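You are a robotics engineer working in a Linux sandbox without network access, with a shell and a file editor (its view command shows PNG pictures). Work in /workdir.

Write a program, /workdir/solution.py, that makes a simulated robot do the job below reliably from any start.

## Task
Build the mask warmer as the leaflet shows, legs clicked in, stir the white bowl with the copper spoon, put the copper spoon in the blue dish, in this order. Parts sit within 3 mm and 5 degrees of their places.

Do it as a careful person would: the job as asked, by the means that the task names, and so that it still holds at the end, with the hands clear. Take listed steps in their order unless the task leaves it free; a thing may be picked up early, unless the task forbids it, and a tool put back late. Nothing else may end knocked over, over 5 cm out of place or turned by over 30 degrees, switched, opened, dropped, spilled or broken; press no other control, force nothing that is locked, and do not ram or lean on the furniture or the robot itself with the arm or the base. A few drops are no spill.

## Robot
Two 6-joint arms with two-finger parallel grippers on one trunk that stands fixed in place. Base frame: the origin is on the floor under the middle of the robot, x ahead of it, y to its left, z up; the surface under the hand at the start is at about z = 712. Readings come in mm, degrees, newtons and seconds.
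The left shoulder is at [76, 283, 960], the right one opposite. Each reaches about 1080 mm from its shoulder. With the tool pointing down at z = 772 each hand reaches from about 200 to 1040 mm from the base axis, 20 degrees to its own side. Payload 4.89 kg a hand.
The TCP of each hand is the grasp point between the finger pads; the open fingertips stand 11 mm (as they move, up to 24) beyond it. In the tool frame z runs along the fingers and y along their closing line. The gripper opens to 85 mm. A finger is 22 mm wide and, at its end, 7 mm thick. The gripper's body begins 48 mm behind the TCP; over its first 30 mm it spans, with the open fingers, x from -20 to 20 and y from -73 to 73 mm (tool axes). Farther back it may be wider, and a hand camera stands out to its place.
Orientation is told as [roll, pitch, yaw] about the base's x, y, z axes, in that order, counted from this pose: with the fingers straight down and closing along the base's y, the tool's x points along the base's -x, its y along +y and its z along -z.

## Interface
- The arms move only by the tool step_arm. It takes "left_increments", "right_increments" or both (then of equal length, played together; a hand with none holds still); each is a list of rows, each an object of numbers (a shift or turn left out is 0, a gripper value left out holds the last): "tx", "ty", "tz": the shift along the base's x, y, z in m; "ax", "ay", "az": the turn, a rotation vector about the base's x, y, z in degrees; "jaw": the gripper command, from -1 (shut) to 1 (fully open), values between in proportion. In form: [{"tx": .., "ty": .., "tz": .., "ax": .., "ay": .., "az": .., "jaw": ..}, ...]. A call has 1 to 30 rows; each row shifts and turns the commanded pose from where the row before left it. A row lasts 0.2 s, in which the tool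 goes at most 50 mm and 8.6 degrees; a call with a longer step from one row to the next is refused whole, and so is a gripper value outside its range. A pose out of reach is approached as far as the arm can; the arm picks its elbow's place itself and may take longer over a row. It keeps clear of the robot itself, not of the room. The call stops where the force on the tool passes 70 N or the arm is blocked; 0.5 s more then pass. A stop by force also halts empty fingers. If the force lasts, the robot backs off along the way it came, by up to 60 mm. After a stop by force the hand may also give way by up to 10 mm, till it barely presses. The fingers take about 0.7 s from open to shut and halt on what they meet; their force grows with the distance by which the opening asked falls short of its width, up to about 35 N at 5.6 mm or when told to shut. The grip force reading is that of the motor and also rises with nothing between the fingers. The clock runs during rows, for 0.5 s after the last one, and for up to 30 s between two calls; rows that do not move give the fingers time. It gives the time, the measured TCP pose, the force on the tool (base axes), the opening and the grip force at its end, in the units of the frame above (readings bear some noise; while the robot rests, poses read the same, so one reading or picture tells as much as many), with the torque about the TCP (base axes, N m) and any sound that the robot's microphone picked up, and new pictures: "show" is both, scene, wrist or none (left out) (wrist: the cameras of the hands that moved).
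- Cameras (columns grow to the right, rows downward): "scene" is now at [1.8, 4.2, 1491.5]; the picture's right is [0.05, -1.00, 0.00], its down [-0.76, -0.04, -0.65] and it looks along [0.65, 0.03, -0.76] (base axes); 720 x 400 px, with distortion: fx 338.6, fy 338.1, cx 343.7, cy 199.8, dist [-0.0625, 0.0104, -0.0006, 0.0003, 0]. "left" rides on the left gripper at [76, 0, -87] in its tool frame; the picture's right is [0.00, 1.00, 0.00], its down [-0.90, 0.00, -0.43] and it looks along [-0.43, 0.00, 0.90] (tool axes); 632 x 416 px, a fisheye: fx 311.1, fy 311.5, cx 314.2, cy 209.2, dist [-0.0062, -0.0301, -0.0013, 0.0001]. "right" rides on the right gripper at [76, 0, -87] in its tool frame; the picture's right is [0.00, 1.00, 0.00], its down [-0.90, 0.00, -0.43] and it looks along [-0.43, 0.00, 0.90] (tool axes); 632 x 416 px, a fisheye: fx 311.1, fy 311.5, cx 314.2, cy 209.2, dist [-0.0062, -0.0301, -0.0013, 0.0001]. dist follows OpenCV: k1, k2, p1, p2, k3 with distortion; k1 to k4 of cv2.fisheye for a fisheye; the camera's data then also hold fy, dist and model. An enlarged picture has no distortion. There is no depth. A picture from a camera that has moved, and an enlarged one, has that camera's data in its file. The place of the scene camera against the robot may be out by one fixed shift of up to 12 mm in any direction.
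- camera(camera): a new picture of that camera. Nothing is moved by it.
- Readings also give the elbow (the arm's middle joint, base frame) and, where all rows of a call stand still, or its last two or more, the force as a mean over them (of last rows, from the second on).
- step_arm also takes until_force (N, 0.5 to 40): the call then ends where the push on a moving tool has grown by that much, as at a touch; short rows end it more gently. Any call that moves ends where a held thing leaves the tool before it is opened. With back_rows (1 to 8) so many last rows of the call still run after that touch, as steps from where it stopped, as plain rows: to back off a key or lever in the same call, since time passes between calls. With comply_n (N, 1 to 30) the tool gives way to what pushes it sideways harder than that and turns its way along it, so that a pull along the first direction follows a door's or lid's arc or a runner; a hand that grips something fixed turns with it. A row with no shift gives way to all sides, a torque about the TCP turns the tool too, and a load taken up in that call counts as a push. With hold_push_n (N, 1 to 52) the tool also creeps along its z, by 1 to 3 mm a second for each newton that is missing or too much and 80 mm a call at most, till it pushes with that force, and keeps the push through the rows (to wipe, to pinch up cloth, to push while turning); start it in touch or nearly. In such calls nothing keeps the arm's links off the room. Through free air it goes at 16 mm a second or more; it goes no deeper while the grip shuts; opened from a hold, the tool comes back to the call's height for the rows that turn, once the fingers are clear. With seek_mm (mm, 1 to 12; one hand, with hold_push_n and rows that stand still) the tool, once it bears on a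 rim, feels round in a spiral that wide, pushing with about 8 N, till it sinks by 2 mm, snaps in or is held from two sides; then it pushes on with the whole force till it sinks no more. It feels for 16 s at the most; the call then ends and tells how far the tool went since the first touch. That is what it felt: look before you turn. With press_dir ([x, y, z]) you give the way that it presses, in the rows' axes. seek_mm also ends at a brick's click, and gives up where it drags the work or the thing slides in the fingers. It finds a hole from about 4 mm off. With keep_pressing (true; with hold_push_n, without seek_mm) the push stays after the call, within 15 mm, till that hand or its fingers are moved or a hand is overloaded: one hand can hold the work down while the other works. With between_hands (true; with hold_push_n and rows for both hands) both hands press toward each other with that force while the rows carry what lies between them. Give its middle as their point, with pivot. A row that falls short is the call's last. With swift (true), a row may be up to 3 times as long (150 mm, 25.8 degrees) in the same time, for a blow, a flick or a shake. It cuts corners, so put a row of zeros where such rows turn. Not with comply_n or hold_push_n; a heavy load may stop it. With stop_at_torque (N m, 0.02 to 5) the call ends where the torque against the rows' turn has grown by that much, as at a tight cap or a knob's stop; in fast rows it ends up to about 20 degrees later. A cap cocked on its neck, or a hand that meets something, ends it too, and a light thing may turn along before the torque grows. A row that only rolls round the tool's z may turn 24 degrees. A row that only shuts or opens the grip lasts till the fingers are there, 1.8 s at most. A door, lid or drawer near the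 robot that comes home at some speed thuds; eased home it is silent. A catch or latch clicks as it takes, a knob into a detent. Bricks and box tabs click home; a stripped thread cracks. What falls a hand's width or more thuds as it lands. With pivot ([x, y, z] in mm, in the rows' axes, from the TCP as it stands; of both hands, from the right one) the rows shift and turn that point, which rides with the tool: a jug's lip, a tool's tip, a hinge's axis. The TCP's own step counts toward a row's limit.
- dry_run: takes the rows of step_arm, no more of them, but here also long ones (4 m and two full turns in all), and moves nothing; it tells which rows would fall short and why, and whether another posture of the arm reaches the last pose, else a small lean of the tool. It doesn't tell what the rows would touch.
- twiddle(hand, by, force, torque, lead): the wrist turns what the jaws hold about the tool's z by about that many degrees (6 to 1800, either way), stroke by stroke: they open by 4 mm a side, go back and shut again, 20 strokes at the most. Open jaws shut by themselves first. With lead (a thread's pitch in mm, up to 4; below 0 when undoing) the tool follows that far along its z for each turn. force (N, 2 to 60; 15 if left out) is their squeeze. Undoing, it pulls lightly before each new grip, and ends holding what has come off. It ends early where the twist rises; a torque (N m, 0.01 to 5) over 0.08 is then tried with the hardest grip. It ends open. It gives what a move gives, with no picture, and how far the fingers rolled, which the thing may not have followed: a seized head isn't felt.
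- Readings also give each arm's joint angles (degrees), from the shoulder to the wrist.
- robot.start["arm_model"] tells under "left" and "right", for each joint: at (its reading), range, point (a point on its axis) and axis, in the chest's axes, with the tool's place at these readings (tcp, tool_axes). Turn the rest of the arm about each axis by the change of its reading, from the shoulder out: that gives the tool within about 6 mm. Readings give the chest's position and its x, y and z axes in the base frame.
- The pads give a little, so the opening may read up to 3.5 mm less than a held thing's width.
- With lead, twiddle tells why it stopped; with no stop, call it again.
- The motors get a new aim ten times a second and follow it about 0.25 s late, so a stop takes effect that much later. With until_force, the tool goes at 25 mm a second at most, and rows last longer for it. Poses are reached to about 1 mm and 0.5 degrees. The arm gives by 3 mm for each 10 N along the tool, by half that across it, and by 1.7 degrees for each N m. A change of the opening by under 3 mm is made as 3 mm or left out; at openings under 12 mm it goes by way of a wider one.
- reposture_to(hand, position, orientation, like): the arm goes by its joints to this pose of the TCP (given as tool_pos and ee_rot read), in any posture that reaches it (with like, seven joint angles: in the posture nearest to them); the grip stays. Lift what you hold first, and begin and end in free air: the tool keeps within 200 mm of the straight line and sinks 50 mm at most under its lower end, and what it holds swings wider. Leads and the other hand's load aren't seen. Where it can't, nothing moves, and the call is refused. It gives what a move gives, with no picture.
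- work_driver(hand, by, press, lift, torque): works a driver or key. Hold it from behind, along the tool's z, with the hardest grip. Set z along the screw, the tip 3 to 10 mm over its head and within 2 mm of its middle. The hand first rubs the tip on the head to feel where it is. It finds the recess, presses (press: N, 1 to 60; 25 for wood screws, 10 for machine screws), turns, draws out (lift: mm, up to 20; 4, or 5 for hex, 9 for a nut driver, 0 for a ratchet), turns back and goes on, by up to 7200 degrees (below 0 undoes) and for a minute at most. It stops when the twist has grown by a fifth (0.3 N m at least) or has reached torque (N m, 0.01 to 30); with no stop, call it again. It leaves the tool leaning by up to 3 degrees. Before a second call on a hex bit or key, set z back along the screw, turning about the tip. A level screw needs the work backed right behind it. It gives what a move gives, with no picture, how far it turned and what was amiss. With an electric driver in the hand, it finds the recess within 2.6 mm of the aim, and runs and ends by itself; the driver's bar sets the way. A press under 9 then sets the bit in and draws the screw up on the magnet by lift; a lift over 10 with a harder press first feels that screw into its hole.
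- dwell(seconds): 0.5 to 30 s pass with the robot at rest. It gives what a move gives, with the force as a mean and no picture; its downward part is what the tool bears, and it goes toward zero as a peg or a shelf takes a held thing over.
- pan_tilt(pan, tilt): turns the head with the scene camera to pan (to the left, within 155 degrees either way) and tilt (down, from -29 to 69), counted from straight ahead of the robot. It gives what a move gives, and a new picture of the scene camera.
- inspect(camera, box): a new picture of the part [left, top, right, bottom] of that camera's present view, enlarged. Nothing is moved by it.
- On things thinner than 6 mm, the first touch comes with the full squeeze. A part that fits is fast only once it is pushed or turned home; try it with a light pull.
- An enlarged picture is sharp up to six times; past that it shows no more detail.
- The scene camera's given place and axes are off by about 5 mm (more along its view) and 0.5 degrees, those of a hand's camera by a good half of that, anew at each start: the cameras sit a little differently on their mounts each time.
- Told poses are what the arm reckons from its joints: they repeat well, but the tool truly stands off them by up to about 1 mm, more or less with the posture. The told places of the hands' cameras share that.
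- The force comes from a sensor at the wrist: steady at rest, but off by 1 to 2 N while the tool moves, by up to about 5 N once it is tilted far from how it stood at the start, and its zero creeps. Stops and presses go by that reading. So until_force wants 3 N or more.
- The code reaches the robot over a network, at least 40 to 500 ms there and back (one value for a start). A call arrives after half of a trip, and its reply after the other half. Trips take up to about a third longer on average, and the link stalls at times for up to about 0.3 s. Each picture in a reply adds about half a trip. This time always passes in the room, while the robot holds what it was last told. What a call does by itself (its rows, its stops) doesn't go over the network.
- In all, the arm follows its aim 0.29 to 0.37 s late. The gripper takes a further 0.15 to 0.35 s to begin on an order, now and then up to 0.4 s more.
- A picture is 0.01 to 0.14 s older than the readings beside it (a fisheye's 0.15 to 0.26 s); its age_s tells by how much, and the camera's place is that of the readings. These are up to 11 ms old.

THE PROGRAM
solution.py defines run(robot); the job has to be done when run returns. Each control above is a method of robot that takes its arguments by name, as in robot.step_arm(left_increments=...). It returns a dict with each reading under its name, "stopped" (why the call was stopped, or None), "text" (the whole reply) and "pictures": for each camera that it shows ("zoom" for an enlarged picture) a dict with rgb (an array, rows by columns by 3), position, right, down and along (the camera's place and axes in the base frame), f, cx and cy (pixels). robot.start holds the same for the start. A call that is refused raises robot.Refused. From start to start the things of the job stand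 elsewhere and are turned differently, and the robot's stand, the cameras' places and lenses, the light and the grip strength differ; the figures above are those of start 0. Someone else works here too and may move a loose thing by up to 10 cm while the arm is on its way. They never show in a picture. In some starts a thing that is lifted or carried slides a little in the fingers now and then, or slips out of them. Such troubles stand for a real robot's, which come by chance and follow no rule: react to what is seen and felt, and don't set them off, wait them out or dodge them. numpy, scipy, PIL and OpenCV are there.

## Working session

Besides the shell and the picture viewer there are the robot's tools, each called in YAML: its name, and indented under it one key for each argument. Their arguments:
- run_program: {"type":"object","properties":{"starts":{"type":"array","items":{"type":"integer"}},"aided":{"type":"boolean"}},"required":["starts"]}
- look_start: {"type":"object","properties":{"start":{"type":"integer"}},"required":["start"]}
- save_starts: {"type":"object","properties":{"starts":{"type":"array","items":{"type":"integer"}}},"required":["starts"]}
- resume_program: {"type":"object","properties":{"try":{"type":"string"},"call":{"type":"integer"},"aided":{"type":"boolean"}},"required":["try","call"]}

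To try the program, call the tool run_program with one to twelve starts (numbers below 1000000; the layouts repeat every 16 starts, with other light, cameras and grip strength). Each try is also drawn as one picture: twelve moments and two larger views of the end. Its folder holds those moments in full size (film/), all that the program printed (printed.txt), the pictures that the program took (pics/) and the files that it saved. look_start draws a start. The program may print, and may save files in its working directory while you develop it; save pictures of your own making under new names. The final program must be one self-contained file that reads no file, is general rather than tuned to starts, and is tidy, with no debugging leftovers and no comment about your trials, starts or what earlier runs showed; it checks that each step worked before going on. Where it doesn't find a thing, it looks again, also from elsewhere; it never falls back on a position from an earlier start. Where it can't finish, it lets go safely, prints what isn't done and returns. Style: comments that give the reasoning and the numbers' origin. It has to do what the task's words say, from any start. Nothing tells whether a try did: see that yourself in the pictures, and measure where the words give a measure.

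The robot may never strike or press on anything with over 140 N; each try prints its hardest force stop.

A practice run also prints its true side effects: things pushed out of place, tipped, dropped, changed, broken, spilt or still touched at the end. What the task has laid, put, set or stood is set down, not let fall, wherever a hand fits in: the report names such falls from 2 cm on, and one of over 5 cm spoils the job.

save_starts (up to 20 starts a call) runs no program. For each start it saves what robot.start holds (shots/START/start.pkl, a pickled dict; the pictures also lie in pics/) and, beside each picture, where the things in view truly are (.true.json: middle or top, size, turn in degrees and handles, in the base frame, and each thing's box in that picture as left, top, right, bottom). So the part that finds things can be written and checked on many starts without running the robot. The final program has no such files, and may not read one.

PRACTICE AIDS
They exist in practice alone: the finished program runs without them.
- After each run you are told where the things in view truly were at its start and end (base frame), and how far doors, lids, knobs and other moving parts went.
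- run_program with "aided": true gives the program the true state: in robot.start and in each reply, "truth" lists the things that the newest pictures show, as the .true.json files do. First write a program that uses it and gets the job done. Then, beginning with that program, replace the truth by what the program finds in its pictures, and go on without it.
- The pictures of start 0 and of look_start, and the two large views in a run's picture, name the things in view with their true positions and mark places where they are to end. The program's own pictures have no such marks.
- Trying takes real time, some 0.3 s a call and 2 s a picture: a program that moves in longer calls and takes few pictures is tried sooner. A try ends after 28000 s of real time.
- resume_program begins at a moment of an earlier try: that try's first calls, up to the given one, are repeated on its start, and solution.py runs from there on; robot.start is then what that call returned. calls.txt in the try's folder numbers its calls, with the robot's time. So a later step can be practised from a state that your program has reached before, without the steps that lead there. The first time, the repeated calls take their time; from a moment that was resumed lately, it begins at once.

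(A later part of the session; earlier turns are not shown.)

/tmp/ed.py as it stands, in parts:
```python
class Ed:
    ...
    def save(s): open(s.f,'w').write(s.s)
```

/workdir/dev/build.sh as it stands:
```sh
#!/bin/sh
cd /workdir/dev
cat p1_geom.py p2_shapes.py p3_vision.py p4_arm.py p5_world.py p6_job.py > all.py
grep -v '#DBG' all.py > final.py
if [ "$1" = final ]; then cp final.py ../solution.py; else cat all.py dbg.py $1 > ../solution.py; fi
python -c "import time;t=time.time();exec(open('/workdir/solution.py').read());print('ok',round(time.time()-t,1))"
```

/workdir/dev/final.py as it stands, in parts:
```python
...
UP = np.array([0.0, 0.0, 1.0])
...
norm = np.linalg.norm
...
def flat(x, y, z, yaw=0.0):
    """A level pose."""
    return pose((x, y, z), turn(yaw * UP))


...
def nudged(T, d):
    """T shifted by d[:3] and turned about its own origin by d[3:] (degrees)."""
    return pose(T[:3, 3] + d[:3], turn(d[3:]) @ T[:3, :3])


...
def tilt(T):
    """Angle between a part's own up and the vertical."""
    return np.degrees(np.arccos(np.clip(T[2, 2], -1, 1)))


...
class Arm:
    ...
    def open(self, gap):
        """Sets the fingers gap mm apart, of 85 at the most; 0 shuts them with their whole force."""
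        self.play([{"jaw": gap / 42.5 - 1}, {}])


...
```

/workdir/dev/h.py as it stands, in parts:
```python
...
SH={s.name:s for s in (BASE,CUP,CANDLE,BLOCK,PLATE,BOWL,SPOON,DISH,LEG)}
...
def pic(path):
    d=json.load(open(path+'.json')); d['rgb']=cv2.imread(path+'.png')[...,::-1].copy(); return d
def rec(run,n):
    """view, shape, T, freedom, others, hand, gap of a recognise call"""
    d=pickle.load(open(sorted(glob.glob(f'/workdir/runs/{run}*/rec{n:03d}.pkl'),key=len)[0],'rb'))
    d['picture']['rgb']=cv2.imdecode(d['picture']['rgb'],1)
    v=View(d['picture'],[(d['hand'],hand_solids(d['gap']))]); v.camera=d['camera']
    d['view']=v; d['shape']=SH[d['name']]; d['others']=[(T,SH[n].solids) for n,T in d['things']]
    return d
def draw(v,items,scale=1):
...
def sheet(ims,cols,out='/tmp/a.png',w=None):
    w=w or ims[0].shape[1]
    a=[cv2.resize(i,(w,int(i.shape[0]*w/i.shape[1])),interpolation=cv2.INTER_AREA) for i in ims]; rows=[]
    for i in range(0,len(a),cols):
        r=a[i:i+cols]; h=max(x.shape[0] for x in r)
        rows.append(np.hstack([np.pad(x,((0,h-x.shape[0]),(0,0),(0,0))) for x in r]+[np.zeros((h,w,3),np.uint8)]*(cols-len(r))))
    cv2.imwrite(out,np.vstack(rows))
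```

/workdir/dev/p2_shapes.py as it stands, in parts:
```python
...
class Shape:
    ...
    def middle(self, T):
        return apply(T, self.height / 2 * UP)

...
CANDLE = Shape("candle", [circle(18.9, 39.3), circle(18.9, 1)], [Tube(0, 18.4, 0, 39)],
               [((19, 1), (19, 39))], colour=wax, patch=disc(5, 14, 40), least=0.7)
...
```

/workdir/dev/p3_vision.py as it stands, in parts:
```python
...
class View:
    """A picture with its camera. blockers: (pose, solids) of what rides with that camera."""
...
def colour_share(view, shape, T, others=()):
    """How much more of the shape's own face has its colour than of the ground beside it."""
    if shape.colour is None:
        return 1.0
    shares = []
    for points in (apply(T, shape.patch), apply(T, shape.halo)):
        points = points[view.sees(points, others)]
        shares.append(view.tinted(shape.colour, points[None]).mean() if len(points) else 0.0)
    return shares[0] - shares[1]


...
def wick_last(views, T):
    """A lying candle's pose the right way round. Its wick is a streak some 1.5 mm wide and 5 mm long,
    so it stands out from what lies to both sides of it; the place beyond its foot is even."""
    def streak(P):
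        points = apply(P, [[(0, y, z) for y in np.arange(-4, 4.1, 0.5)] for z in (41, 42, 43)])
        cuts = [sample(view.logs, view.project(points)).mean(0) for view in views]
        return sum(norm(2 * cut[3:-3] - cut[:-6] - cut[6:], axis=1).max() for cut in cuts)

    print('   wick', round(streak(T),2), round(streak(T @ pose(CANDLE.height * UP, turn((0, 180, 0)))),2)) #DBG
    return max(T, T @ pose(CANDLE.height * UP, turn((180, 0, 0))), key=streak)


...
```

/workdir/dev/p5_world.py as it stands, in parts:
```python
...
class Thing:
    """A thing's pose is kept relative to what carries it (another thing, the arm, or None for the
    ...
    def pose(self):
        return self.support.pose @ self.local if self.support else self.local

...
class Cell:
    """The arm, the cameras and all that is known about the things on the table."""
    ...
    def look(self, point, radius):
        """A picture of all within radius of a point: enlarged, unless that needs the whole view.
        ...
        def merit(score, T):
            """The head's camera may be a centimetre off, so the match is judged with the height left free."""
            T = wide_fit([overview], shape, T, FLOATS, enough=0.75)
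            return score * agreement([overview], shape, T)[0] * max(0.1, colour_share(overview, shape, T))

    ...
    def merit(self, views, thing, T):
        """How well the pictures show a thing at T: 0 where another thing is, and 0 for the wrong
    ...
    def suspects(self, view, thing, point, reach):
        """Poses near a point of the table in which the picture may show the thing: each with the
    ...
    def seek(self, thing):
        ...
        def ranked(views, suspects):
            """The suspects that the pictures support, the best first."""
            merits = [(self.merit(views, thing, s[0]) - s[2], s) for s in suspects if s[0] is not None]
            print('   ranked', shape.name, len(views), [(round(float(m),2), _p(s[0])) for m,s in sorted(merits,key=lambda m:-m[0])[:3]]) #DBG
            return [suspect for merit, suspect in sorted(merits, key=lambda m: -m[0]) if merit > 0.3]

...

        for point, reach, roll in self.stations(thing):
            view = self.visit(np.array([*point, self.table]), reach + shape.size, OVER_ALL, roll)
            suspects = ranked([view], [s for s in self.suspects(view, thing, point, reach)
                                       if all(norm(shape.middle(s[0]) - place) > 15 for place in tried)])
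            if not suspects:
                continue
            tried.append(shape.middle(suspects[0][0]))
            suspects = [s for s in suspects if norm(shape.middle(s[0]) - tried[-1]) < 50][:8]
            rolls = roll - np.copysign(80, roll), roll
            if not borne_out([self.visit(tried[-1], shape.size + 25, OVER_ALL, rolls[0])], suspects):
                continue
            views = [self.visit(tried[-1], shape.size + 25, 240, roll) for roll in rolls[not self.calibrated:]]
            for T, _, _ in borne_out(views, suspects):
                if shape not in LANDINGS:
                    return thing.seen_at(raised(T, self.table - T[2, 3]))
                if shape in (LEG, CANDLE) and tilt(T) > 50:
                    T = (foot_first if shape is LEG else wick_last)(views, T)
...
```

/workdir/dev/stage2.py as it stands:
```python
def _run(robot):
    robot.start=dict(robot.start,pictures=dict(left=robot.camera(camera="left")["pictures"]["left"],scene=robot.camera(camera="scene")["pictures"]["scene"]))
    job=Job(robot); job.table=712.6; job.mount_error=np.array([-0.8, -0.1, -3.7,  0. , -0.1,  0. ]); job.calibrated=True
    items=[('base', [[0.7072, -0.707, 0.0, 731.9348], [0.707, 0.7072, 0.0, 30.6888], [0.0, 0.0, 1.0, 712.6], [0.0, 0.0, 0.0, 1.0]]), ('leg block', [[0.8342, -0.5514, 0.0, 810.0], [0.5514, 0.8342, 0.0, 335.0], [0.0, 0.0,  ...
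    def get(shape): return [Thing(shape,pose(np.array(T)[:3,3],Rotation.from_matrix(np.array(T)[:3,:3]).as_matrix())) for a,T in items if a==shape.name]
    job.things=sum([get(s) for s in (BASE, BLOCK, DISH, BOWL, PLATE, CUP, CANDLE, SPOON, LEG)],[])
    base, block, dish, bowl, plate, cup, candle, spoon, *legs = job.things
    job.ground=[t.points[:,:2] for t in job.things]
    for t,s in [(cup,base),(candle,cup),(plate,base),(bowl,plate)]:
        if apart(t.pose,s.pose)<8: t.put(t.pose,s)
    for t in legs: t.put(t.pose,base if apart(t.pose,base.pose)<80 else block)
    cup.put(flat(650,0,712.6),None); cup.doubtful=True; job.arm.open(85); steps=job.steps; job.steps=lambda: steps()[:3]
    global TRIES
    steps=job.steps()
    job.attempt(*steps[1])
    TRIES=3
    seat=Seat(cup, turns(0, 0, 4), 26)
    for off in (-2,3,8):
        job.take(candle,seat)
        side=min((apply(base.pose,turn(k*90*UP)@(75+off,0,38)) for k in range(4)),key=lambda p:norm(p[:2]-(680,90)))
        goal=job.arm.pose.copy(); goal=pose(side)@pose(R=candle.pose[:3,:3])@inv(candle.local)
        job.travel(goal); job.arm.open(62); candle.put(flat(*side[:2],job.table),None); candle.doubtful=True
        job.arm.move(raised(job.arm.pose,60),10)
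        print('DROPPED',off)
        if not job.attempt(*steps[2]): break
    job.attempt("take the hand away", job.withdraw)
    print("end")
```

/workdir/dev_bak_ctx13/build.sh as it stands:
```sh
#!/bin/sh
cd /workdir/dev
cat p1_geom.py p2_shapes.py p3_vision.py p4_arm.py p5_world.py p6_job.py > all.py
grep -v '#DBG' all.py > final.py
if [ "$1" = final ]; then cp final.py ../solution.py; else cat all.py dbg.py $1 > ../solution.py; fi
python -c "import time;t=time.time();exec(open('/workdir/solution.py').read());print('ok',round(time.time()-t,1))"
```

View /tmp/a.png

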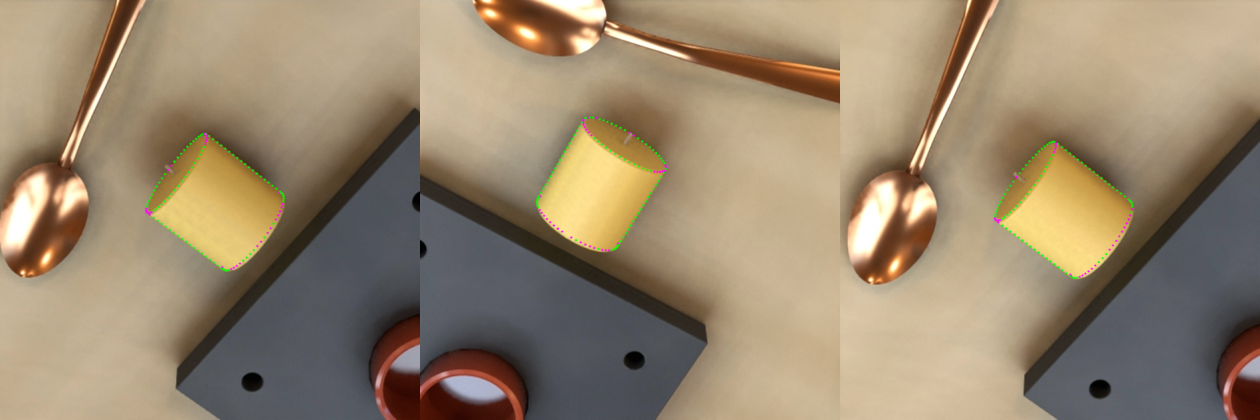

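```bash
cd /workdir/dev; sed -i 's/return max(T, T @ pose(CANDLE.height \* UP, turn((180, 0, 0))), key=streak)/return max(T, T @ pose((0, 0, 40), turn((180, 0, 0))), key=streak)/' p3_vision.py; sed -i 's/for off in (-2,3,8):/for off,aim in ((3,(680,90)),(9,(790,90)),(5,(680,-30))):/; s/norm(p\[:2\]-(680,90))/norm(p[:2]-aim)/' stage2.py; ./build.sh stage2.py; grep -n "aim" stage2.py | cut -c1-150
```

```text
ok 0.3
20:    for off,aim in ((3,(680,90)),(9,(790,90)),(5,(680,-30))):
22:        side=min((apply(base.pose,turn(k*90*UP)@(75+off,0,38)) for k in range(4)),key=lambda p:norm(p[:2]-aim))
```

resume_program:
  try: "069_start212"
  call: 38

```text
start 212: the program ran to its end; ended at 908 s after 315 calls; force stops 0; side effects: none; picture: runs/074_start212/film.png
truly, at the start (base frame, mm): red candle cup middle [501.0, -40.0, 727.0], turned -76.0 degrees; beeswax candle middle [463.0, 25.0, 732.0], turned 66.0 degrees; warming plate middle [920.0, 146.0, 721.0], turned -4.0 degrees; white bowl middle [621.0, -111.0, 744.0], turned 25.0 degrees; brass leg middle [885.0, 370.0, 765.0], turned -57.0 degrees; brass leg middle [843.0, 343.0, 765.0], turned -57.0 degrees; brass leg middle [801.0, 316.0, 765.0], turned -57.0 degrees; brass leg middle [759.0, 289.0, 765.0], turned -57.0 degrees; copper spoon middle [611.0, 160.0, 720.0], turned -120.0 degrees; blue dish top [490.0, -185.0, 715.0], turned -42.0 degrees; blue dish middle [490.0, -185.0, 719.0], turned -42.0 degrees; wrapped shea bar middle [411.0, -298.0, 722.0], turned -127.0 degrees; flat oil bottle middle [477.0, -354.0, 721.0], turned -55.0 degrees; honey tin middle [347.0, -241.0, 722.0], turned -135.0 degrees; leg block middle [822.0, 329.0, 722.0], turned -147.0 degrees
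truly, at the end (base frame, mm): red candle cup middle [733.0, 30.0, 734.0], turned 16.0 degrees; beeswax candle middle [734.0, 29.0, 743.0], turned 93.0 degrees; warming plate middle [920.0, 146.0, 721.0], turned -4.0 degrees; white bowl middle [621.0, -111.0, 744.0], turned 25.0 degrees; brass leg middle [885.0, 370.0, 765.0], turned -57.0 degrees; brass leg middle [843.0, 343.0, 765.0], turned -57.0 degrees; brass leg middle [801.0, 316.0, 765.0], turned -57.0 degrees; brass leg middle [759.0, 289.0, 765.0], turned -57.0 degrees; copper spoon middle [611.0, 160.0, 720.0], turned -120.0 degrees; blue dish top [490.0, -185.0, 715.0], turned -42.0 degrees; pink gift box left side middle [303.0, -569.0, 713.0], turned to 0.0 degrees (shut 90.0, open 0.0); second window handle middle [767.0, -617.0, 1077.0], turned to 0.0 degrees (shut 0.0, open 90.0); pink gift box left back ear middle [235.0, -636.0, 713.0], turned to 0.0 degrees (shut 90.0, open 0.0)
truly, parts that move: pink gift box left side turns from 90 (shut) to 0 (open) degrees: 0 at the start, 0 to 0 on the way, 0 at the end; second window handle turns from 0 (shut) to 90 (open) degrees: 0 at the start, 0 to 0 on the way, 0 at the end; pink gift box left back ear turns from 90 (shut) to 0 (open) degrees: 0 at the start, 0 to 0 on the way, 0 at the end; pink gift box inner wall turns from 90 (shut) to 0 (open) degrees: 0 at the start, 0 to 0 on the way, 0 at the end; pink gift box right front ear turns from 90 (shut) to 0 (open) degrees: -0 at the start, -0 to -0 on the way, -0 at the end; pink gift box wall top turns from 90 (shut) to 0 (open) degrees: -0 at the start, -0 to -0 on the way, -0 at the end
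cpu 177 ['[501s c165] the candle did not go into its place', '[709s c242] the arm fell short of its aim'] | end
```

```bash
cd /workdir; awk '/DROPPED/{p=1} p' runs/074_start212/log.txt | grep "DROPPED\| seek \|TROUBLE\|check_seated\|wick\|pick \|in hand\|creep\|lay_down\|make_room\| w [0-9]" | grep -v "^  File" | sed 's/array//g; s/  */ /g; s/np.float64//' | cut -c1-150
```

```text
DROPPED 3
 wick 0.08 2.38
[246s c63] seek ('candle', '(667.3,96.1,731.5 y-45.4 t90.0)')
[246s c63] pick ('candle', '(667.3,96.1,731.5 y-45.4 t90.0)', ([ -7., 411., -33.]), [[-0.57, -0.0, -0.82], [11.2, 0.0, 29.27]], 'camx', (0.8))
[259s c68] creep (False, ([-0.8, 0.5, -0.7]), [-0.1, -0.9, -1.9], '')
[259s c69] #41 pick candle ok (666.7,96.5,733.4 y-45.5 t90.0) d=[0.2 0.1 0. ] r=[ 0. 0. -0.1] ag=0.97/115 col=0.00
[262s c70] [629.8, 132.6, 743.1] w 37.6 g 25.0 F [-0.1, -1.0, -1.9] []
 in hand candle [ 0.4 0.2 -0.2] [-0.2 0. -0.1] w 37.6 slide 0.4
 in hand candle [-0.5 -1. 1.2] [0.1 0.3 0. ] w 37.6 slide 1.5
[281s c78] creep (True, ([ 0.3, -0.4, 4.3]), [-1.4, -0.1, 0.4], '(732.2,30.6,724.9 y-119.6 t0.2)')
[292s c83] #45 check_seated candle ok (732.0,29.1,725.1 y-120.0 t0.7) d=[-0.1 -1.9 1.5] r=[ 0.2 -0.7 0. ] ag=0.97/88 col=0.00
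[299s c90] pick ('candle', '(731.8,29.0,723.6 y-120.0 t0.0)', ([-20., 668., 5.]), [[0.0, 0.0, -1.0], [0.0, 0.0, 51.15]], 'camx', (0.3))
[309s c95] creep (False, ([0.2, 0.3, 0.1]), [-0.5, -0.3, 0.2], '')
[309s c96] #50 pick candle ok (732.4,28.9,723.6 y-119.3 t0.0) d=[-0.1 -0.1 0. ] r=[0. 0. 0.6] ag=0.70/86 col=0.23
[312s c97] [732.7, 29.2, 775.2] w 37.6 g 24.2 F [-0.3, -0.2, 0.0] []
 in hand candle [-0.6 0.9 1.2] [-0.2 -0.2 0. ] w 37.6 slide 1.6
DROPPED 9
 wick 0.07 1.6
[350s c116] seek ('candle', '(802.6,99.2,731.5 y-134.8 t90.0)')
[350s c116] make_room candle
[350s c116] pick ('candle', '(802.6,99.2,731.5 y-134.8 t90.0)', ([-13., 706., 58.]), [[0.0, 0.0, -1.0], [-20.0, 0.0, 32.65]], 'camx', (-1.0))
[365s c121] creep (False, ([ 1.1, 0.1, -0.2]), [-0.5, -0.4, -0.3], '')
[365s c122] #63 pick candle ok (803.2,101.5,731.5 y-134.7 t90.0) d=[0.3 0.2 0. ] r=[ 0. -0. 0.1] ag=0.84/91 col=0.39
[367s c123] [817.6, 115.1, 745.2] w 37.6 g 24.5 F [-0.6, -0.4, -0.2] []
 in hand candle [-1. -0.5 0.6] [0. 0.7 0.1] w 37.6 slide 1.2
[370s c125] lay_down (469.3,59.2,731.5 y-30.0 t90.0)
[381s c127] creep (True, ([ 0.1, -0.1, 15.5]), [-0.2, -0.3, 0.6], '(469.4,59.0,732.0 y162.4 t90.1)')
 wick 0.36 0.07
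[447s c147] seek ('candle', '(468.7,59.7,734.6 y-133.8 t91.6)')
[447s c147] pick ('candle', '(468.7,59.7,734.6 y-133.8 t91.6)', ([-26., 687., -7.]), [[-0.71, 0.0, -0.71], [13.0, 0.0, 27.85]], 'camx', (-0.7))
[471s c152] creep (False, ([-0.4, 0.1, -1. ]), [-2.1, 0.3, 3.0], '')
[471s c153] #85 pick candle ok (471.1,59.0,734.6 y-134.2 t91.6) d=[0.3 0.1 0. ] r=[-0. 0. -0.1] ag=0.86/123 col=0.00
[473s c154] [516.8, 33.9, 741.1] w 38.0 g 24.7 F [-1.8, -0.2, 2.7] []
 in hand candle [-0.9 0.4 -3.5] [-0.4 -2.8 0. ] w 38.0 slide 1.7
 in hand candle [-1.3 0.5 1.7] [-0.1 2. 0. ] w 38.0 slide 1.6
[488s c161] creep (True, ([ 0.9, 0. , 30.6]), [0.2, -0.7, -2.8], '(733.7,29.5,751.2 y-14.8 t0.1)')
 in hand candle [ 1.3 -0.4 0.1] [ 0.1 -2.1 -0. ] w 38.0 slide 0.2
[491s c163] [724.1, 32.8, 801.7] w 38.0 g 25.1 F [-2.6, 0.2, 7.0] []
[501s c165] [722.2, 29.7, 778.5] w 38.0 g 25.3 F [0.5, -0.8, -1.1] ['the left tool went since the first touch: [-1.6, -2.7, -23.1]', 'stopped in row 6
[501s c165] TROUBLE the candle did not go into its place
[502s c166] [722.2, 29.8, 778.5] w 38.0 g 24.2 F [0.3, -1.1, -1.8] []
 in hand candle [ 0.7 -0.1 -0. ] [-0.1 -1.2 0. ] w 38.0 slide 0.1
[514s c172] creep (True, ([0.1, 0. , 5.5]), [1.0, -1.4, -2.3], '(734.1,29.8,726.1 y-14.6 t0.2)')
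[522s c177] #92 check_seated candle ok (734.6,29.8,725.5 y-15.0 t0.1) d=[0.6 0.3 1.9] r=[-0.1 0. -0. ] ag=0.97/90 col=0.00
[530s c184] pick ('candle', '(735.2,29.6,723.6 y-14.9 t0.0)', ([-20., 671., 5.]), [[0.0, 0.0, -1.0], [0.0, 0.0, 51.15]], 'camx', (-1.0))
[540s c189] creep (False, ([0.6, 0. , 0.2]), [-0.4, -0.3, 0.1], '')
[540s c190] #97 pick candle ok (735.7,29.5,723.6 y-15.3 t0.0) d=[ 0. -0.1 0. ] r=[ 0. 0. -0.4] ag=0.70/88 col=0.00
[542s c191] [736.3, 29.6, 774.6] w 38.0 g 25.4 F [-0.5, -0.1, -0.1] []
 in hand candle [-0.9 0.2 1.7] [-0.2 -0.1 -0. ] w 38.0 slide 2.0
DROPPED 5
[709s c242] TROUBLE the arm fell short of its aim
 wick 0.95 0.05
[746s c259] seek ('candle', '(603.8,5.5,731.5 y-118.7 t90.0)')
[746s c259] make_room candle
[746s c259] pick ('candle', '(603.8,5.5,731.5 y-118.7 t90.0)', ([-22., 565., -97.]), [[0.26, 0.0, -0.97], [-23.79, 0.0, 34.73]], 'camx', (-1.0))
[766s c264] creep (False, ([-0.3, 1.1, -0.6]), [-0.6, -0.3, -0.5], '')
[766s c265] #153 pick candle ok (602.1,3.5,731.5 y-118.6 t90.0) d=[-0.4 -0.6 0. ] r=[ 0. -0. 0.] ag=0.89/98 col=0.26
[768s c266] [594.8, -8.4, 746.9] w 37.6 g 24.9 F [-0.6, 0.0, -0.1] []
 in hand candle [1. 1.1 1.1] [0.1 0.2 0. ] w 37.6 slide 1.8
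[771s c268] lay_down (469.3,59.2,731.5 y-30.0 t90.0)
[784s c270] creep (True, ([ 1.2, 0.2, 16.9]), [0.6, -1.0, -0.7], '(470.6,59.3,733.3 y-41.1 t89.6)')
 wick 0.3 0.08
[844s c290] seek ('candle', '(467.2,58.4,734.9 y164.2 t92.4)')
[844s c290] pick ('candle', '(467.2,58.4,734.9 y164.2 t92.4)', ([-28., 692., -2.]), [[-0.71, 0.0, -0.71], [13.0, 0.0, 27.85]], 'camx', (-0.7))
[864s c295] creep (False, ([-0.6, -0.3, 0.1]), [-1.7, 0.3, 2.1], '')
[864s c296] #169 pick candle ok (469.3,57.4,734.9 y164.2 t92.4) d=[0.2 0. 0. ] r=[-0. 0. -0.] ag=0.68/123 col=0.00
[866s c297] [514.2, 30.9, 741.9] w 37.6 g 24.6 F [-1.6, 0.2, 2.3] []
 in hand candle [-0.3 0.2 -1.9] [-0.3 -1.5 0. ] w 37.6 slide 0.9
 in hand candle [0.3 0.4 0.8] [-0.4 -0.1 0.1] w 37.6 slide 0.8
[880s c304] creep (True, ([-0.3, 0.2, 31. ]), [0.0, -1.7, -2.4], '(735.0,30.1,751.6 y-14.9 t0.2)')
 in hand candle [ 0.5 -0.3 -0.1] [ 0.1 -0.6 -0. ] w 37.6 slide 0.2
[882s c306] [725.0, 33.6, 802.0] w 37.6 g 25.0 F [-2.6, -0.3, 7.1] []
[890s c308] [724.2, 32.3, 777.7] w 37.6 g 24.7 F [0.1, -0.4, -1.0] ['the left tool went since the first touch: [-1.4, -1.3, -24.6]', 'stopped in row 6
[898s c313] #174 check_seated candle ok (734.4,28.7,725.3 y-14.9 t0.4) d=[-0.7 -1.7 1.7] r=[ 0.1 -0.3 0. ] ag=0.94/87 col=0.00
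```

```bash
cd /workdir; awk '/DROPPED 5/{p=1} p' runs/074_start212/log.txt | awk '/seek/{exit} {print}' | grep -v " NO \|^  File\|^    " | sed 's/array//g; s/  */ /g' | cut -c1-165 | head -30; echo; awk '/DROPPED 9/{p=1} p' runs/074_start212/log.txt | awk '/lay_down/{q=1} q' | awk '/seek/{exit} {print}' | grep -v " NO " | sed 's/array//g; s/  */ /g' | cut -c1-165 | head -20
```

```text
DROPPED 5
[560s c200] #99 spot base ok (732.7,31.0,712.6 y45.1 t0.0) d=[-0.3 0.3 0. ] r=[0. 0. 0.8] ag=0.93/323 col=1.00
[560s c201] #100 confirm cup ok (734.0,30.7,719.6 y-44.9 t0.0) d=[0. 0.1 0. ] r=[0. 0. 0.] ag=0.99/153 col=0.41
 ranked candle 1 [(0.17, '(594.0,-35.0,731.5 y53.6 t90.0)'), (0.09, '(595.9,-35.5,734.3 y54.5 t88.1)'), (0.0, '(727.5,26.3,712.6 y-0.0 t0.0)')]
 ranked candle 1 [(0.48, '(571.9,-2.6,731.5 y-30.7 t90.0)'), (0.47, '(580.0,-3.8,732.6 y-0.0 t0.0)'), (0.43, '(569.3,1.7,751.5 y-29.3 t90.0)')]
 ranked candle 1 []
 ranked candle 1 [(0.38, '(530.6,-132.6,712.6 y0.0 t0.0)'), (0.36, '(617.1,-28.6,752.1 y-35.4 t103.4)'), (0.34, '(531.0,-133.2,710.8 y0.1 t3.5)')]
 ranked candle 1 []
 ranked candle 1 [(0.47, '(596.8,-3.6,730.2 y-0.2 t6.1)'), (0.42, '(600.2,-2.9,732.6 y0.0 t0.0)'), (0.36, '(602.5,2.9,712.6 y0.0 t0.0)')]
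 ranked candle 1 []
 ranked candle 1 [(0.56, '(340.9,-234.3,712.6 y-0.0 t0.0)'), (0.5, '(342.3,-236.4,713.3 y0.1 t4.0)'), (0.47, '(335.3,-231.6,732.6 y-0.0 t0.0)')]
[641s c227] #115 borne_out candle ok (342.7,-243.4,702.8 y-0.2 t6.1) d=[ 0.4 -7. -10.4] r=[-2.4 3.9 -0.3] ag=0.79/71 col=0.81
[641s c227] #117 borne_out candle ok (347.3,-243.3,709.9 y-0.2 t9.7) d=[ 1.1 -1. -2.7] r=[-5.5 2.7 -0.7] ag=0.72/76 col=0.94
 ranked candle 1 [(0.46, '(342.7,-243.4,702.8 y-0.2 t6.1)'), (0.42, '(347.3,-243.3,709.9 y-0.2 t9.7)')]
 ranked candle 2 []
 ranked candle 1 [(0.41, '(222.3,92.8,731.5 y125.0 t90.0)'), (0.37, '(233.1,124.7,731.5 y135.4 t90.0)'), (0.31, '(223.9,125.0,756.8 y-46.5 t98.0)')]
 ranked candle 1 []
 ranked candle 1 [(0.47, '(217.5,434.9,712.6 y0.0 t0.0)'), (0.36, '(216.3,432.6,712.6 y-0.0 t0.0)'), (0.34, '(216.7,432.3,711.1 y-0.1 t5.2)')]
[709s c242] TROUBLE the arm fell short of its aim
Trouble (set the candle in the cup): the arm fell short of its aim
[709s c242] ease_off ([167.3, 331.4, 1054.4], [-0.5, -0.5, -0.3])
[718s c247] #134 spot base ok (732.5,31.1,712.6 y45.1 t0.0) d=[-0.2 0.1 0. ] r=[0. 0. 0.7] ag=0.92/323 col=1.00
[718s c248] #135 confirm cup ok (733.8,30.8,719.6 y-44.1 t0.0) d=[-0.1 -0. 0. ] r=[0. 0. 0.9] ag=0.99/153 col=0.41
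 ranked candle 1 [(0.0, '(726.4,26.6,712.6 y-0.0 t0.0)'), (0.0, '(724.1,33.7,712.6 y-0.0 t0.0)'), (0.0, '(711.9,34.7,712.6 y-0.0 t0.0)')]
 ranked candle 1 [(0.55, '(603.1,5.7,731.5 y-119.4 t90.0)'), (0.46, '(602.4,5.8,734.5 y-117.6 t88.3)'), (0.46, '(600.6,8.3,747.6 y112.7 t92.1)')]
[732s c255] #136 borne_out candle ok (603.2,5.4,731.5 y-118.5 t90.0) d=[ 0.1 -0.4 0. ] r=[-0. -0. 0.9] ag=0.97/101 col=0.81
[732s c255] #137 borne_out candle ok (603.6,6.4,733.7 y65.9 t91.3) d=[ 1.2 0.6 -0.8] r=[ 2.7 -1.3 1.2] ag=0.98/101 col=0.77
[732s c255] #138 borne_out candle ok (603.8,6.9,734.9 y-3.3 t91.6) d=[ 3.1 -1.4 -12.7] r=[-3.4 -5.2 0.3] ag=0.98/101 col=0.77
 ranked candle 1 [(0.78, '(603.2,5.4,731.5 y-118.5 t90.0)'), (0.67, '(603.6,6.4,733.7 y65.9 t91.3)'), (0.63, '(603.8,6.9,734.9 y-3.3 t91.6)')]
[746s c259] #144 borne_out candle ok (603.8,5.5,731.5 y-118.7 t90.0) d=[ 0.7 -0.2 0. ] r=[-0. -0. 0.8] ag=0.83/200 col=0.61

[370s c125] lay_down (469.3,59.2,731.5 y-30.0 t90.0)
[381s c127] creep (True, ([ 0.1, -0.1, 15.5]), [-0.2, -0.3, 0.6], '(469.4,59.0,732.0 y162.4 t90.1)')
 ranked candle 1 [(0.7, '(504.4,40.0,731.5 y149.6 t88.4)'), (0.32, '(473.9,57.6,712.6 y0.0 t0.0)'), (0.28, '(479.9,54.1,712.6 y0.0 t0.0)')]
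[397s c134] #65 borne_out candle ok (504.1,40.4,734.2 y152.4 t87.6) d=[-0.3 0.3 2.7] r=[ 0.3 0.8 -0.7] ag=0.86/125 col=0.00
 ranked candle 1 [(-0.12, '(504.1,40.4,734.2 y152.4 t87.6)')]
 ranked candle 1 [(0.52, '(478.2,54.4,732.6 y0.0 t0.0)'), (0.48, '(472.7,57.0,712.6 y0.0 t0.0)'), (0.44, '(479.4,53.9,729.9 y-0.2 t1.2)')]
 ranked candle 1 []
 ranked candle 1 [(0.46, '(467.3,20.3,751.5 y54.6 t90.0)'), (0.43, '(461.6,47.8,751.5 y-32.9 t90.0)'), (0.38, '(477.9,36.0,732.6 y-0.0 t0.0)')]
[432s c143] #76 borne_out candle ok (467.6,60.7,737.3 y-139.0 t92.3) d=[ 6.4 13.7 -15.8] r=[-4.2 5.7 2.9] ag=0.94/102 col=0.61
 ranked candle 1 [(0.6, '(467.6,60.7,737.3 y-139.0 t92.3)')]
[447s c147] #82 borne_out candle ok (468.7,59.7,734.6 y-133.8 t91.6) d=[ 7.5 12.8 -18.5] r=[-4.3 4.9 3.2] ag=0.93/197 col=0.94
 ranked candle 2 [(0.66, '(468.7,59.7,734.6 y-133.8 t91.6)')]
 wick 0.36 0.07
```

```bash
cd /workdir/dev; python3 - <<'E'
s=open('p3_vision.py').read()
old='''        return 1.0
    shares = []
'''
new='''        return 1.0
    if shape is CANDLE:
        # It is as tall as it is wide, so the same patch lies on its lit side if it has toppled.
        T = pose(shape.middle(T) - shape.height / 2 * UP)
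    shares = []
'''
assert old in s
open('p3_vision.py','w').write(s.replace(old,new))
E
cat > t44.py <<'E'
exec(open('h.py').read())
_p=P
import os
R='/workdir/runs/074_start212/'
d=rec('074_start212',136)
fs=sorted(glob.glob(R+'pics/*_left.png')); ims=[]
for f in fs:
    n=int(os.path.basename(f)[:3])
    if n==0: continue
    v=View(pic(f[:-4])); 
    v.camera=nudged(v.camera,np.r_[v.camera[:3,2]*-3.7,0,0,0])
    c=Cell.__new__(Cell); c.table=712.6; c.calibrated=True; c.arm=None
    can=Thing(CANDLE,flat(652,111,712)); can.doubtful=True
    c.things=[Thing(SH[a],T) for a,T in d['things']]+[can]; t=time.time()
    if v.camera[2,3]<1000: continue
    S=list(c.suspects(v,can,np.array([600,20.]),200))
    r=sorted([(c.merit([v],can,s[0])-s[2],i) for i,s in enumerate(S)],reverse=True)[:3]
    print(n,round(time.time()-t,1),[(round(float(a),2),CANDLE.middle(S[i][0]).round().tolist(),round(tilt(S[i][0]))) for a,i in r])
    ims.append(draw(v,[(CANDLE,S[r[0][1]][0])]))
sheet(ims[-9:],3,w=420)
E
python t44.py
```

```text
53 1.6 [(0.74, [459.0, 25.0, 732.0], 0), (0.65, [464.0, 29.0, 752.0], 0), (0.64, [459.0, 25.0, 731.0], 2)]
208 1.5 [(0.53, [475.0, 56.0, 752.0], 0), (0.51, [482.0, 52.0, 732.0], 0), (0.49, [483.0, 52.0, 733.0], 8)]
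214 1.5 [(0.52, [485.0, 47.0, 732.0], 90), (0.51, [481.0, 42.0, 732.0], 90), (0.48, [491.0, 33.0, 732.0], 0)]
285 1.6 [(0.63, [591.0, -10.0, 732.0], 90), (0.57, [591.0, -11.0, 732.0], 90), (0.54, [590.0, -10.0, 735.0], 89)]
290 1.6 [(0.45, [598.0, -11.0, 732.0], 90), (0.41, [592.0, -14.0, 730.0], 12), (0.4, [597.0, -11.0, 732.0], 90)]
295 1.6 [(0.53, [595.0, -7.0, 733.0], 9), (0.5, [593.0, -16.0, 732.0], 90), (0.46, [600.0, -1.0, 750.0], 6)]
306 1.5 [(0.46, [575.0, -14.0, 752.0], 90), (0.45, [594.0, -6.0, 731.0], 83), (0.43, [594.0, -7.0, 732.0], 90)]
316 1.6 [(0.53, [590.0, -14.0, 732.0], 90), (0.52, [591.0, -13.0, 732.0], 90), (0.48, [599.0, -20.0, 732.0], 90)]
322 1.6 [(0.46, [624.0, 149.0, 732.0], 90), (0.44, [600.0, 157.0, 752.0], 90), (0.34, [625.0, 149.0, 731.0], 89)]
336 1.6 [(0.57, [590.0, -10.0, 732.0], 90), (0.52, [590.0, -10.0, 734.0], 89), (0.51, [586.0, -8.0, 752.0], 90)]
364 1.6 [(0.58, [481.0, 50.0, 732.0], 0), (0.52, [474.0, 54.0, 752.0], 0), (0.48, [481.0, 50.0, 733.0], 4)]
369 1.6 [(0.52, [483.0, 46.0, 732.0], 90), (0.46, [479.0, 41.0, 732.0], 90), (0.42, [479.0, 40.0, 752.0], 90)]
```

View /tmp/a.png

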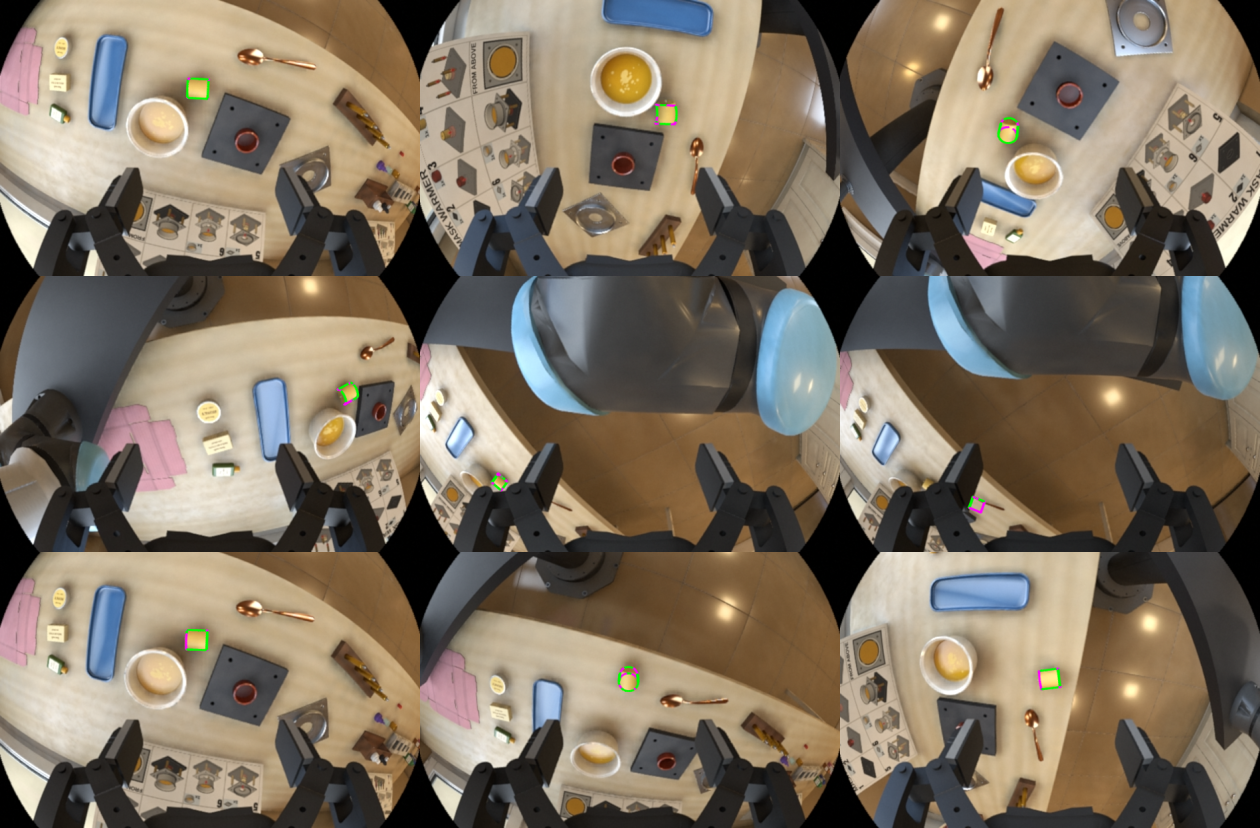

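```bash
cd /workdir/dev; python3 - <<'E'
s=open('p5_world.py').read()
old='''            suspects = [s for s in suspects if norm(shape.middle(s[0]) - tried[-1]) < 50][:8]
'''
new='''            # In a wide picture a small part is some 25 pixels across: too few to tell how it lies.
            view = self.look(tried[-1], shape.size + 45)
            suspects = [s for some in (suspects, ranked([view], self.suspects(view, thing, tried[-1][:2], 45)))
                        for s in [s for s in some if norm(shape.middle(s[0]) - tried[-1]) < 50][:6]]
'''
new='''            # In a wide picture a small part is some 25 pixels across: too few to tell how it lies.
            view = self.look(tried[-1], shape.size + 45)
            suspects = ranked([view], self.suspects(view, thing, tried[-1][:2], 45))[:4] + suspects
            suspects = [s for s in suspects if norm(shape.middle(s[0]) - tried[-1]) < 50][:12]
'''
assert old in s
open('p5_world.py','w').write(s.replace(old,new))
E
sed -i 's/for off,aim in ((3,(680,90)),(9,(790,90)),(5,(680,-30))):/for off,aim in ((5,(680,-30)),(12,(680,90)),(4,(790,-30))):/' stage2.py; ./build.sh stage2.py
```

```text
ok 0.4
```

resume_program:
  try: "069_start212"
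  call: 38

```text
start 212: the program ran to its end; ended at 812 s after 289 calls; force stops 0; side effects: none; picture: runs/075_start212/film.png
truly, at the start (base frame, mm): red candle cup middle [501.0, -40.0, 727.0], turned -76.0 degrees; beeswax candle middle [463.0, 25.0, 732.0], turned 66.0 degrees; warming plate middle [920.0, 146.0, 721.0], turned -4.0 degrees; white bowl middle [621.0, -111.0, 744.0], turned 25.0 degrees; brass leg middle [885.0, 370.0, 765.0], turned -57.0 degrees; brass leg middle [843.0, 343.0, 765.0], turned -57.0 degrees; brass leg middle [801.0, 316.0, 765.0], turned -57.0 degrees; brass leg middle [759.0, 289.0, 765.0], turned -57.0 degrees; copper spoon middle [611.0, 160.0, 720.0], turned -120.0 degrees; blue dish top [490.0, -185.0, 715.0], turned -42.0 degrees; blue dish middle [490.0, -185.0, 719.0], turned -42.0 degrees; wrapped shea bar middle [411.0, -298.0, 722.0], turned -127.0 degrees; flat oil bottle middle [477.0, -354.0, 721.0], turned -55.0 degrees; honey tin middle [347.0, -241.0, 722.0], turned -135.0 degrees; leg block middle [822.0, 329.0, 722.0], turned -147.0 degrees
truly, at the end (base frame, mm): red candle cup middle [734.0, 31.0, 734.0], turned 9.0 degrees; beeswax candle middle [735.0, 30.0, 743.0], turned 161.0 degrees; warming plate middle [920.0, 146.0, 721.0], turned -4.0 degrees; white bowl middle [621.0, -111.0, 744.0], turned 25.0 degrees; brass leg middle [885.0, 370.0, 765.0], turned -57.0 degrees; brass leg middle [843.0, 343.0, 765.0], turned -57.0 degrees; brass leg middle [801.0, 316.0, 765.0], turned -57.0 degrees; brass leg middle [759.0, 289.0, 765.0], turned -57.0 degrees; copper spoon middle [611.0, 160.0, 720.0], turned -120.0 degrees; blue dish top [490.0, -185.0,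 715.0], turned -42.0 degrees; pink gift box left side middle [303.0, -569.0, 713.0], turned to 0.0 degrees (shut 90.0, open 0.0); second window handle middle [767.0, -617.0, 1077.0], turned to 0.0 degrees (shut 0.0, open 90.0); pink gift box left back ear middle [235.0, -636.0, 713.0], turned to 0.0 degrees (shut 90.0, open 0.0)
truly, parts that move: pink gift box left side turns from 90 (shut) to 0 (open) degrees: 0 at the start, 0 to 0 on the way, 0 at the end; second window handle turns from 0 (shut) to 90 (open) degrees: 0 at the start, 0 to 0 on the way, 0 at the end; pink gift box left back ear turns from 90 (shut) to 0 (open) degrees: 0 at the start, 0 to 0 on the way, 0 at the end; pink gift box inner wall turns from 90 (shut) to 0 (open) degrees: 0 at the start, 0 to 0 on the way, 0 at the end
cpu 166 ['[569s c203] the candle is not between the fingers', '[632s c225] the candle is not between the fingers'] | end
```

```bash
cd /workdir; d=$(ls -d runs/* | tail -1); echo $d; grep "DROPPED\| seek \|TROUBLE\|check_seated\|wick\|lay_down\|creep (True" $d/log.txt | grep -v "^  File" | sed 's/array//g; s/  */ /g; s/np.float64//' | cut -c1-130
```

```text
runs/075_start212
[143s c16] seek ('cup', '(646.7,3.1,728.7 y-135.1 t42.0)')
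[186s c30] creep (True, ([-0.2, 0.2, 4. ]), [-0.7, -0.5, 0.1], '(732.9,30.1,720.6 y-45.0 t0.3)')
[194s c35] #31 check_seated cup ok (733.2,30.4,720.4 y-45.0 t1.0) d=[0.3 0.1 0.8] r=[ 0.3 -0.9 -0. ] ag=0.99/154 col=0.41
DROPPED 5
 wick 0.95 0.09
[261s c67] seek ('candle', '(612.6,2.2,731.5 y-119.9 t90.0)')
[286s c76] lay_down (469.3,59.2,731.5 y-30.0 t90.0)
[299s c78] creep (True, ([ 0.8, -0.9, 15.7]), [0.2, -0.8, -1.1], '(470.1,58.2,732.1 y-75.0 t89.8)')
 wick 0.08 0.28
[332s c90] seek ('candle', '(468.9,57.7,731.5 y149.9 t90.0)')
[364s c104] creep (True, ([0.1, 0.3, 5.5]), [0.7, -1.6, -2.0], '(733.7,30.2,726.2 y-15.0 t0.3)')
[373s c109] #88 check_seated candle ok (735.1,29.6,725.6 y-15.0 t0.1) d=[ 1.7 -0.4 2. ] r=[-0. -0.1 -0. ] ag=0.98/90 col=0.00
DROPPED 12
 wick 2.31 0.08
[438s c143] seek ('candle', '(659.5,104.5,731.5 y136.3 t90.0)')
[480s c158] creep (True, ([-0.1, 0. , 3.5]), [-1.2, 0.0, 0.8], '(734.1,31.5,724.1 y-120.0 t0.2)')
[491s c163] #125 check_seated candle ok (733.9,30.9,725.8 y-120.0 t0.3) d=[ 0.3 -0.7 2.2] r=[-0.1 -0.2 0. ] ag=0.98/90 col=0.00
DROPPED 4
 wick 0.1 0.07
[555s c197] seek ('candle', '(827.1,-63.0,731.5 y136.1 t90.0)')
[569s c203] TROUBLE the candle is not between the fingers
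 wick 0.1 0.09
[612s c219] seek ('candle', '(826.1,-62.7,733.5 y84.6 t88.0)')
[632s c225] TROUBLE the candle is not between the fingers
 wick 0.07 0.06
[671s c241] seek ('candle', '(798.7,-34.7,731.5 y133.4 t90.0)')
[692s c250] lay_down (469.3,59.2,731.5 y-30.0 t90.0)
[703s c252] creep (True, ([ 0.4, -0.1, 16.5]), [0.4, -0.7, -1.0], '(469.7,59.1,733.0 y110.4 t90.1)')
 wick 0.1 0.38
[738s c264] seek ('candle', '(468.3,55.6,731.5 y149.8 t90.0)')
[773s c279] creep (True, ([-0.4, 0.3, 29.9]), [-0.3, -0.9, -3.4], '(734.0,30.3,750.5 y-14.8 t0.3)')
[802s c287] #213 check_seated candle ok (735.2,30.1,725.6 y-15.0 t0.2) d=[0.2 0.1 2. ] r=[-0.1 -0.2 0. ] ag=0.98/90 col=0.00
```

```bash
cd /workdir; awk '/DROPPED 4/{p=1} p' runs/075_start212/log.txt | grep " pick \|confirm candle\|creep\|TROUBLE\| seek " | grep -v "^  File" | sed 's/array//g; s/  */ /g; s/np.float64//' | cut -c1-150 | head -16; python3 - <<'E'
import re
from PIL import Image, ImageDraw
L=open('runs/075_start212/log.txt').read().split('DROPPED')[-1]
ns=[int(n) for n in re.findall(r'#(\d+) (?:pick|confirm|check_seated) candle',L)]
first=int(re.findall(r'#(\d+) borne_out',L.split(' seek ')[0])[-1])
fs=[f'ov{first:03d}far.jpg',f'ov{first:03d}.jpg']+[f'ov{n:03d}.jpg' for n in ns[:4]+ns[-2:]]
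im=Image.new('RGB',(1260,630)); d=ImageDraw.Draw(im)
for i,f in enumerate(fs):
    im.paste(Image.open('runs/075_start212/'+f).resize((315,315)),(i%4*315,i//4*315)); d.text((i%4*315+3,i//4*315+3),f,fill=(255,255,0))
im.save('/tmp/a.png')
E
```

```text
[555s c197] seek ('candle', '(827.1,-63.0,731.5 y136.1 t90.0)')
[555s c197] pick ('candle', '(827.1,-63.0,731.5 y136.1 t90.0)', ([-18., 629., -21.]), [[-0.57, -0.0, -0.82], [11.2, 0.0, 29.27]], 'camx', (0.8))
[564s c200] #144 confirm candle ok (829.0,-65.5,731.5 y134.8 t90.0) d=[ 1.9 -2.5 0. ] r=[-0. -0. -1.2] ag=0.80/119 col=0.81
[569s c202] creep (False, ([-0.3, 0. , -0.9]), [0.2, -1.1, -1.8], '')
[569s c203] #145 pick candle NO (826.2,-63.8,731.5 y134.3 t90.0) d=[-2.8 1.7 0. ] r=[ 0. 0. -1.8] ag=0.40/93 col=1.00
[569s c203] TROUBLE the candle is not between the fingers
[612s c219] seek ('candle', '(826.1,-62.7,733.5 y84.6 t88.0)')
[612s c219] pick ('candle', '(826.1,-62.7,733.5 y84.6 t88.0)', ([-19., 632., -24.]), [[-0.57, -0.0, -0.82], [11.2, 0.0, 29.27]], 'camx', (0.8))
[627s c222] #166 confirm candle ok (825.7,-62.1,733.5 y84.6 t88.0) d=[-0.4 0.6 0. ] r=[-0. 0. -0.] ag=0.73/123 col=0.81
[632s c224] creep (False, ([-0.3, 0.4, -0.2]), [0.1, -0.9, -2.3], '')
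[632s c225] #167 pick candle NO (824.0,-60.8,733.5 y83.6 t88.0) d=[-1.7 1.3 0. ] r=[ 0. -0. -1.] ag=0.52/98 col=1.00
[632s c225] TROUBLE the candle is not between the fingers
[671s c241] seek ('candle', '(798.7,-34.7,731.5 y133.4 t90.0)')
[671s c241] pick ('candle', '(798.7,-34.7,731.5 y133.4 t90.0)', ([-21., 714., -24.]), [[0.26, 0.0, -0.97], [-23.79, 0.0, 34.73]], 'camx', (-1.0))
[682s c244] #184 confirm candle ok (799.0,-35.7,731.5 y135.0 t90.0) d=[ 0.3 -1.1 0. ] r=[-0. -0. 1.5] ag=1.00/99 col=0.94
[687s c246] creep (False, ([-0.3, -0.1, 0.9]), [-0.1, -0.7, -0.9], '')
```

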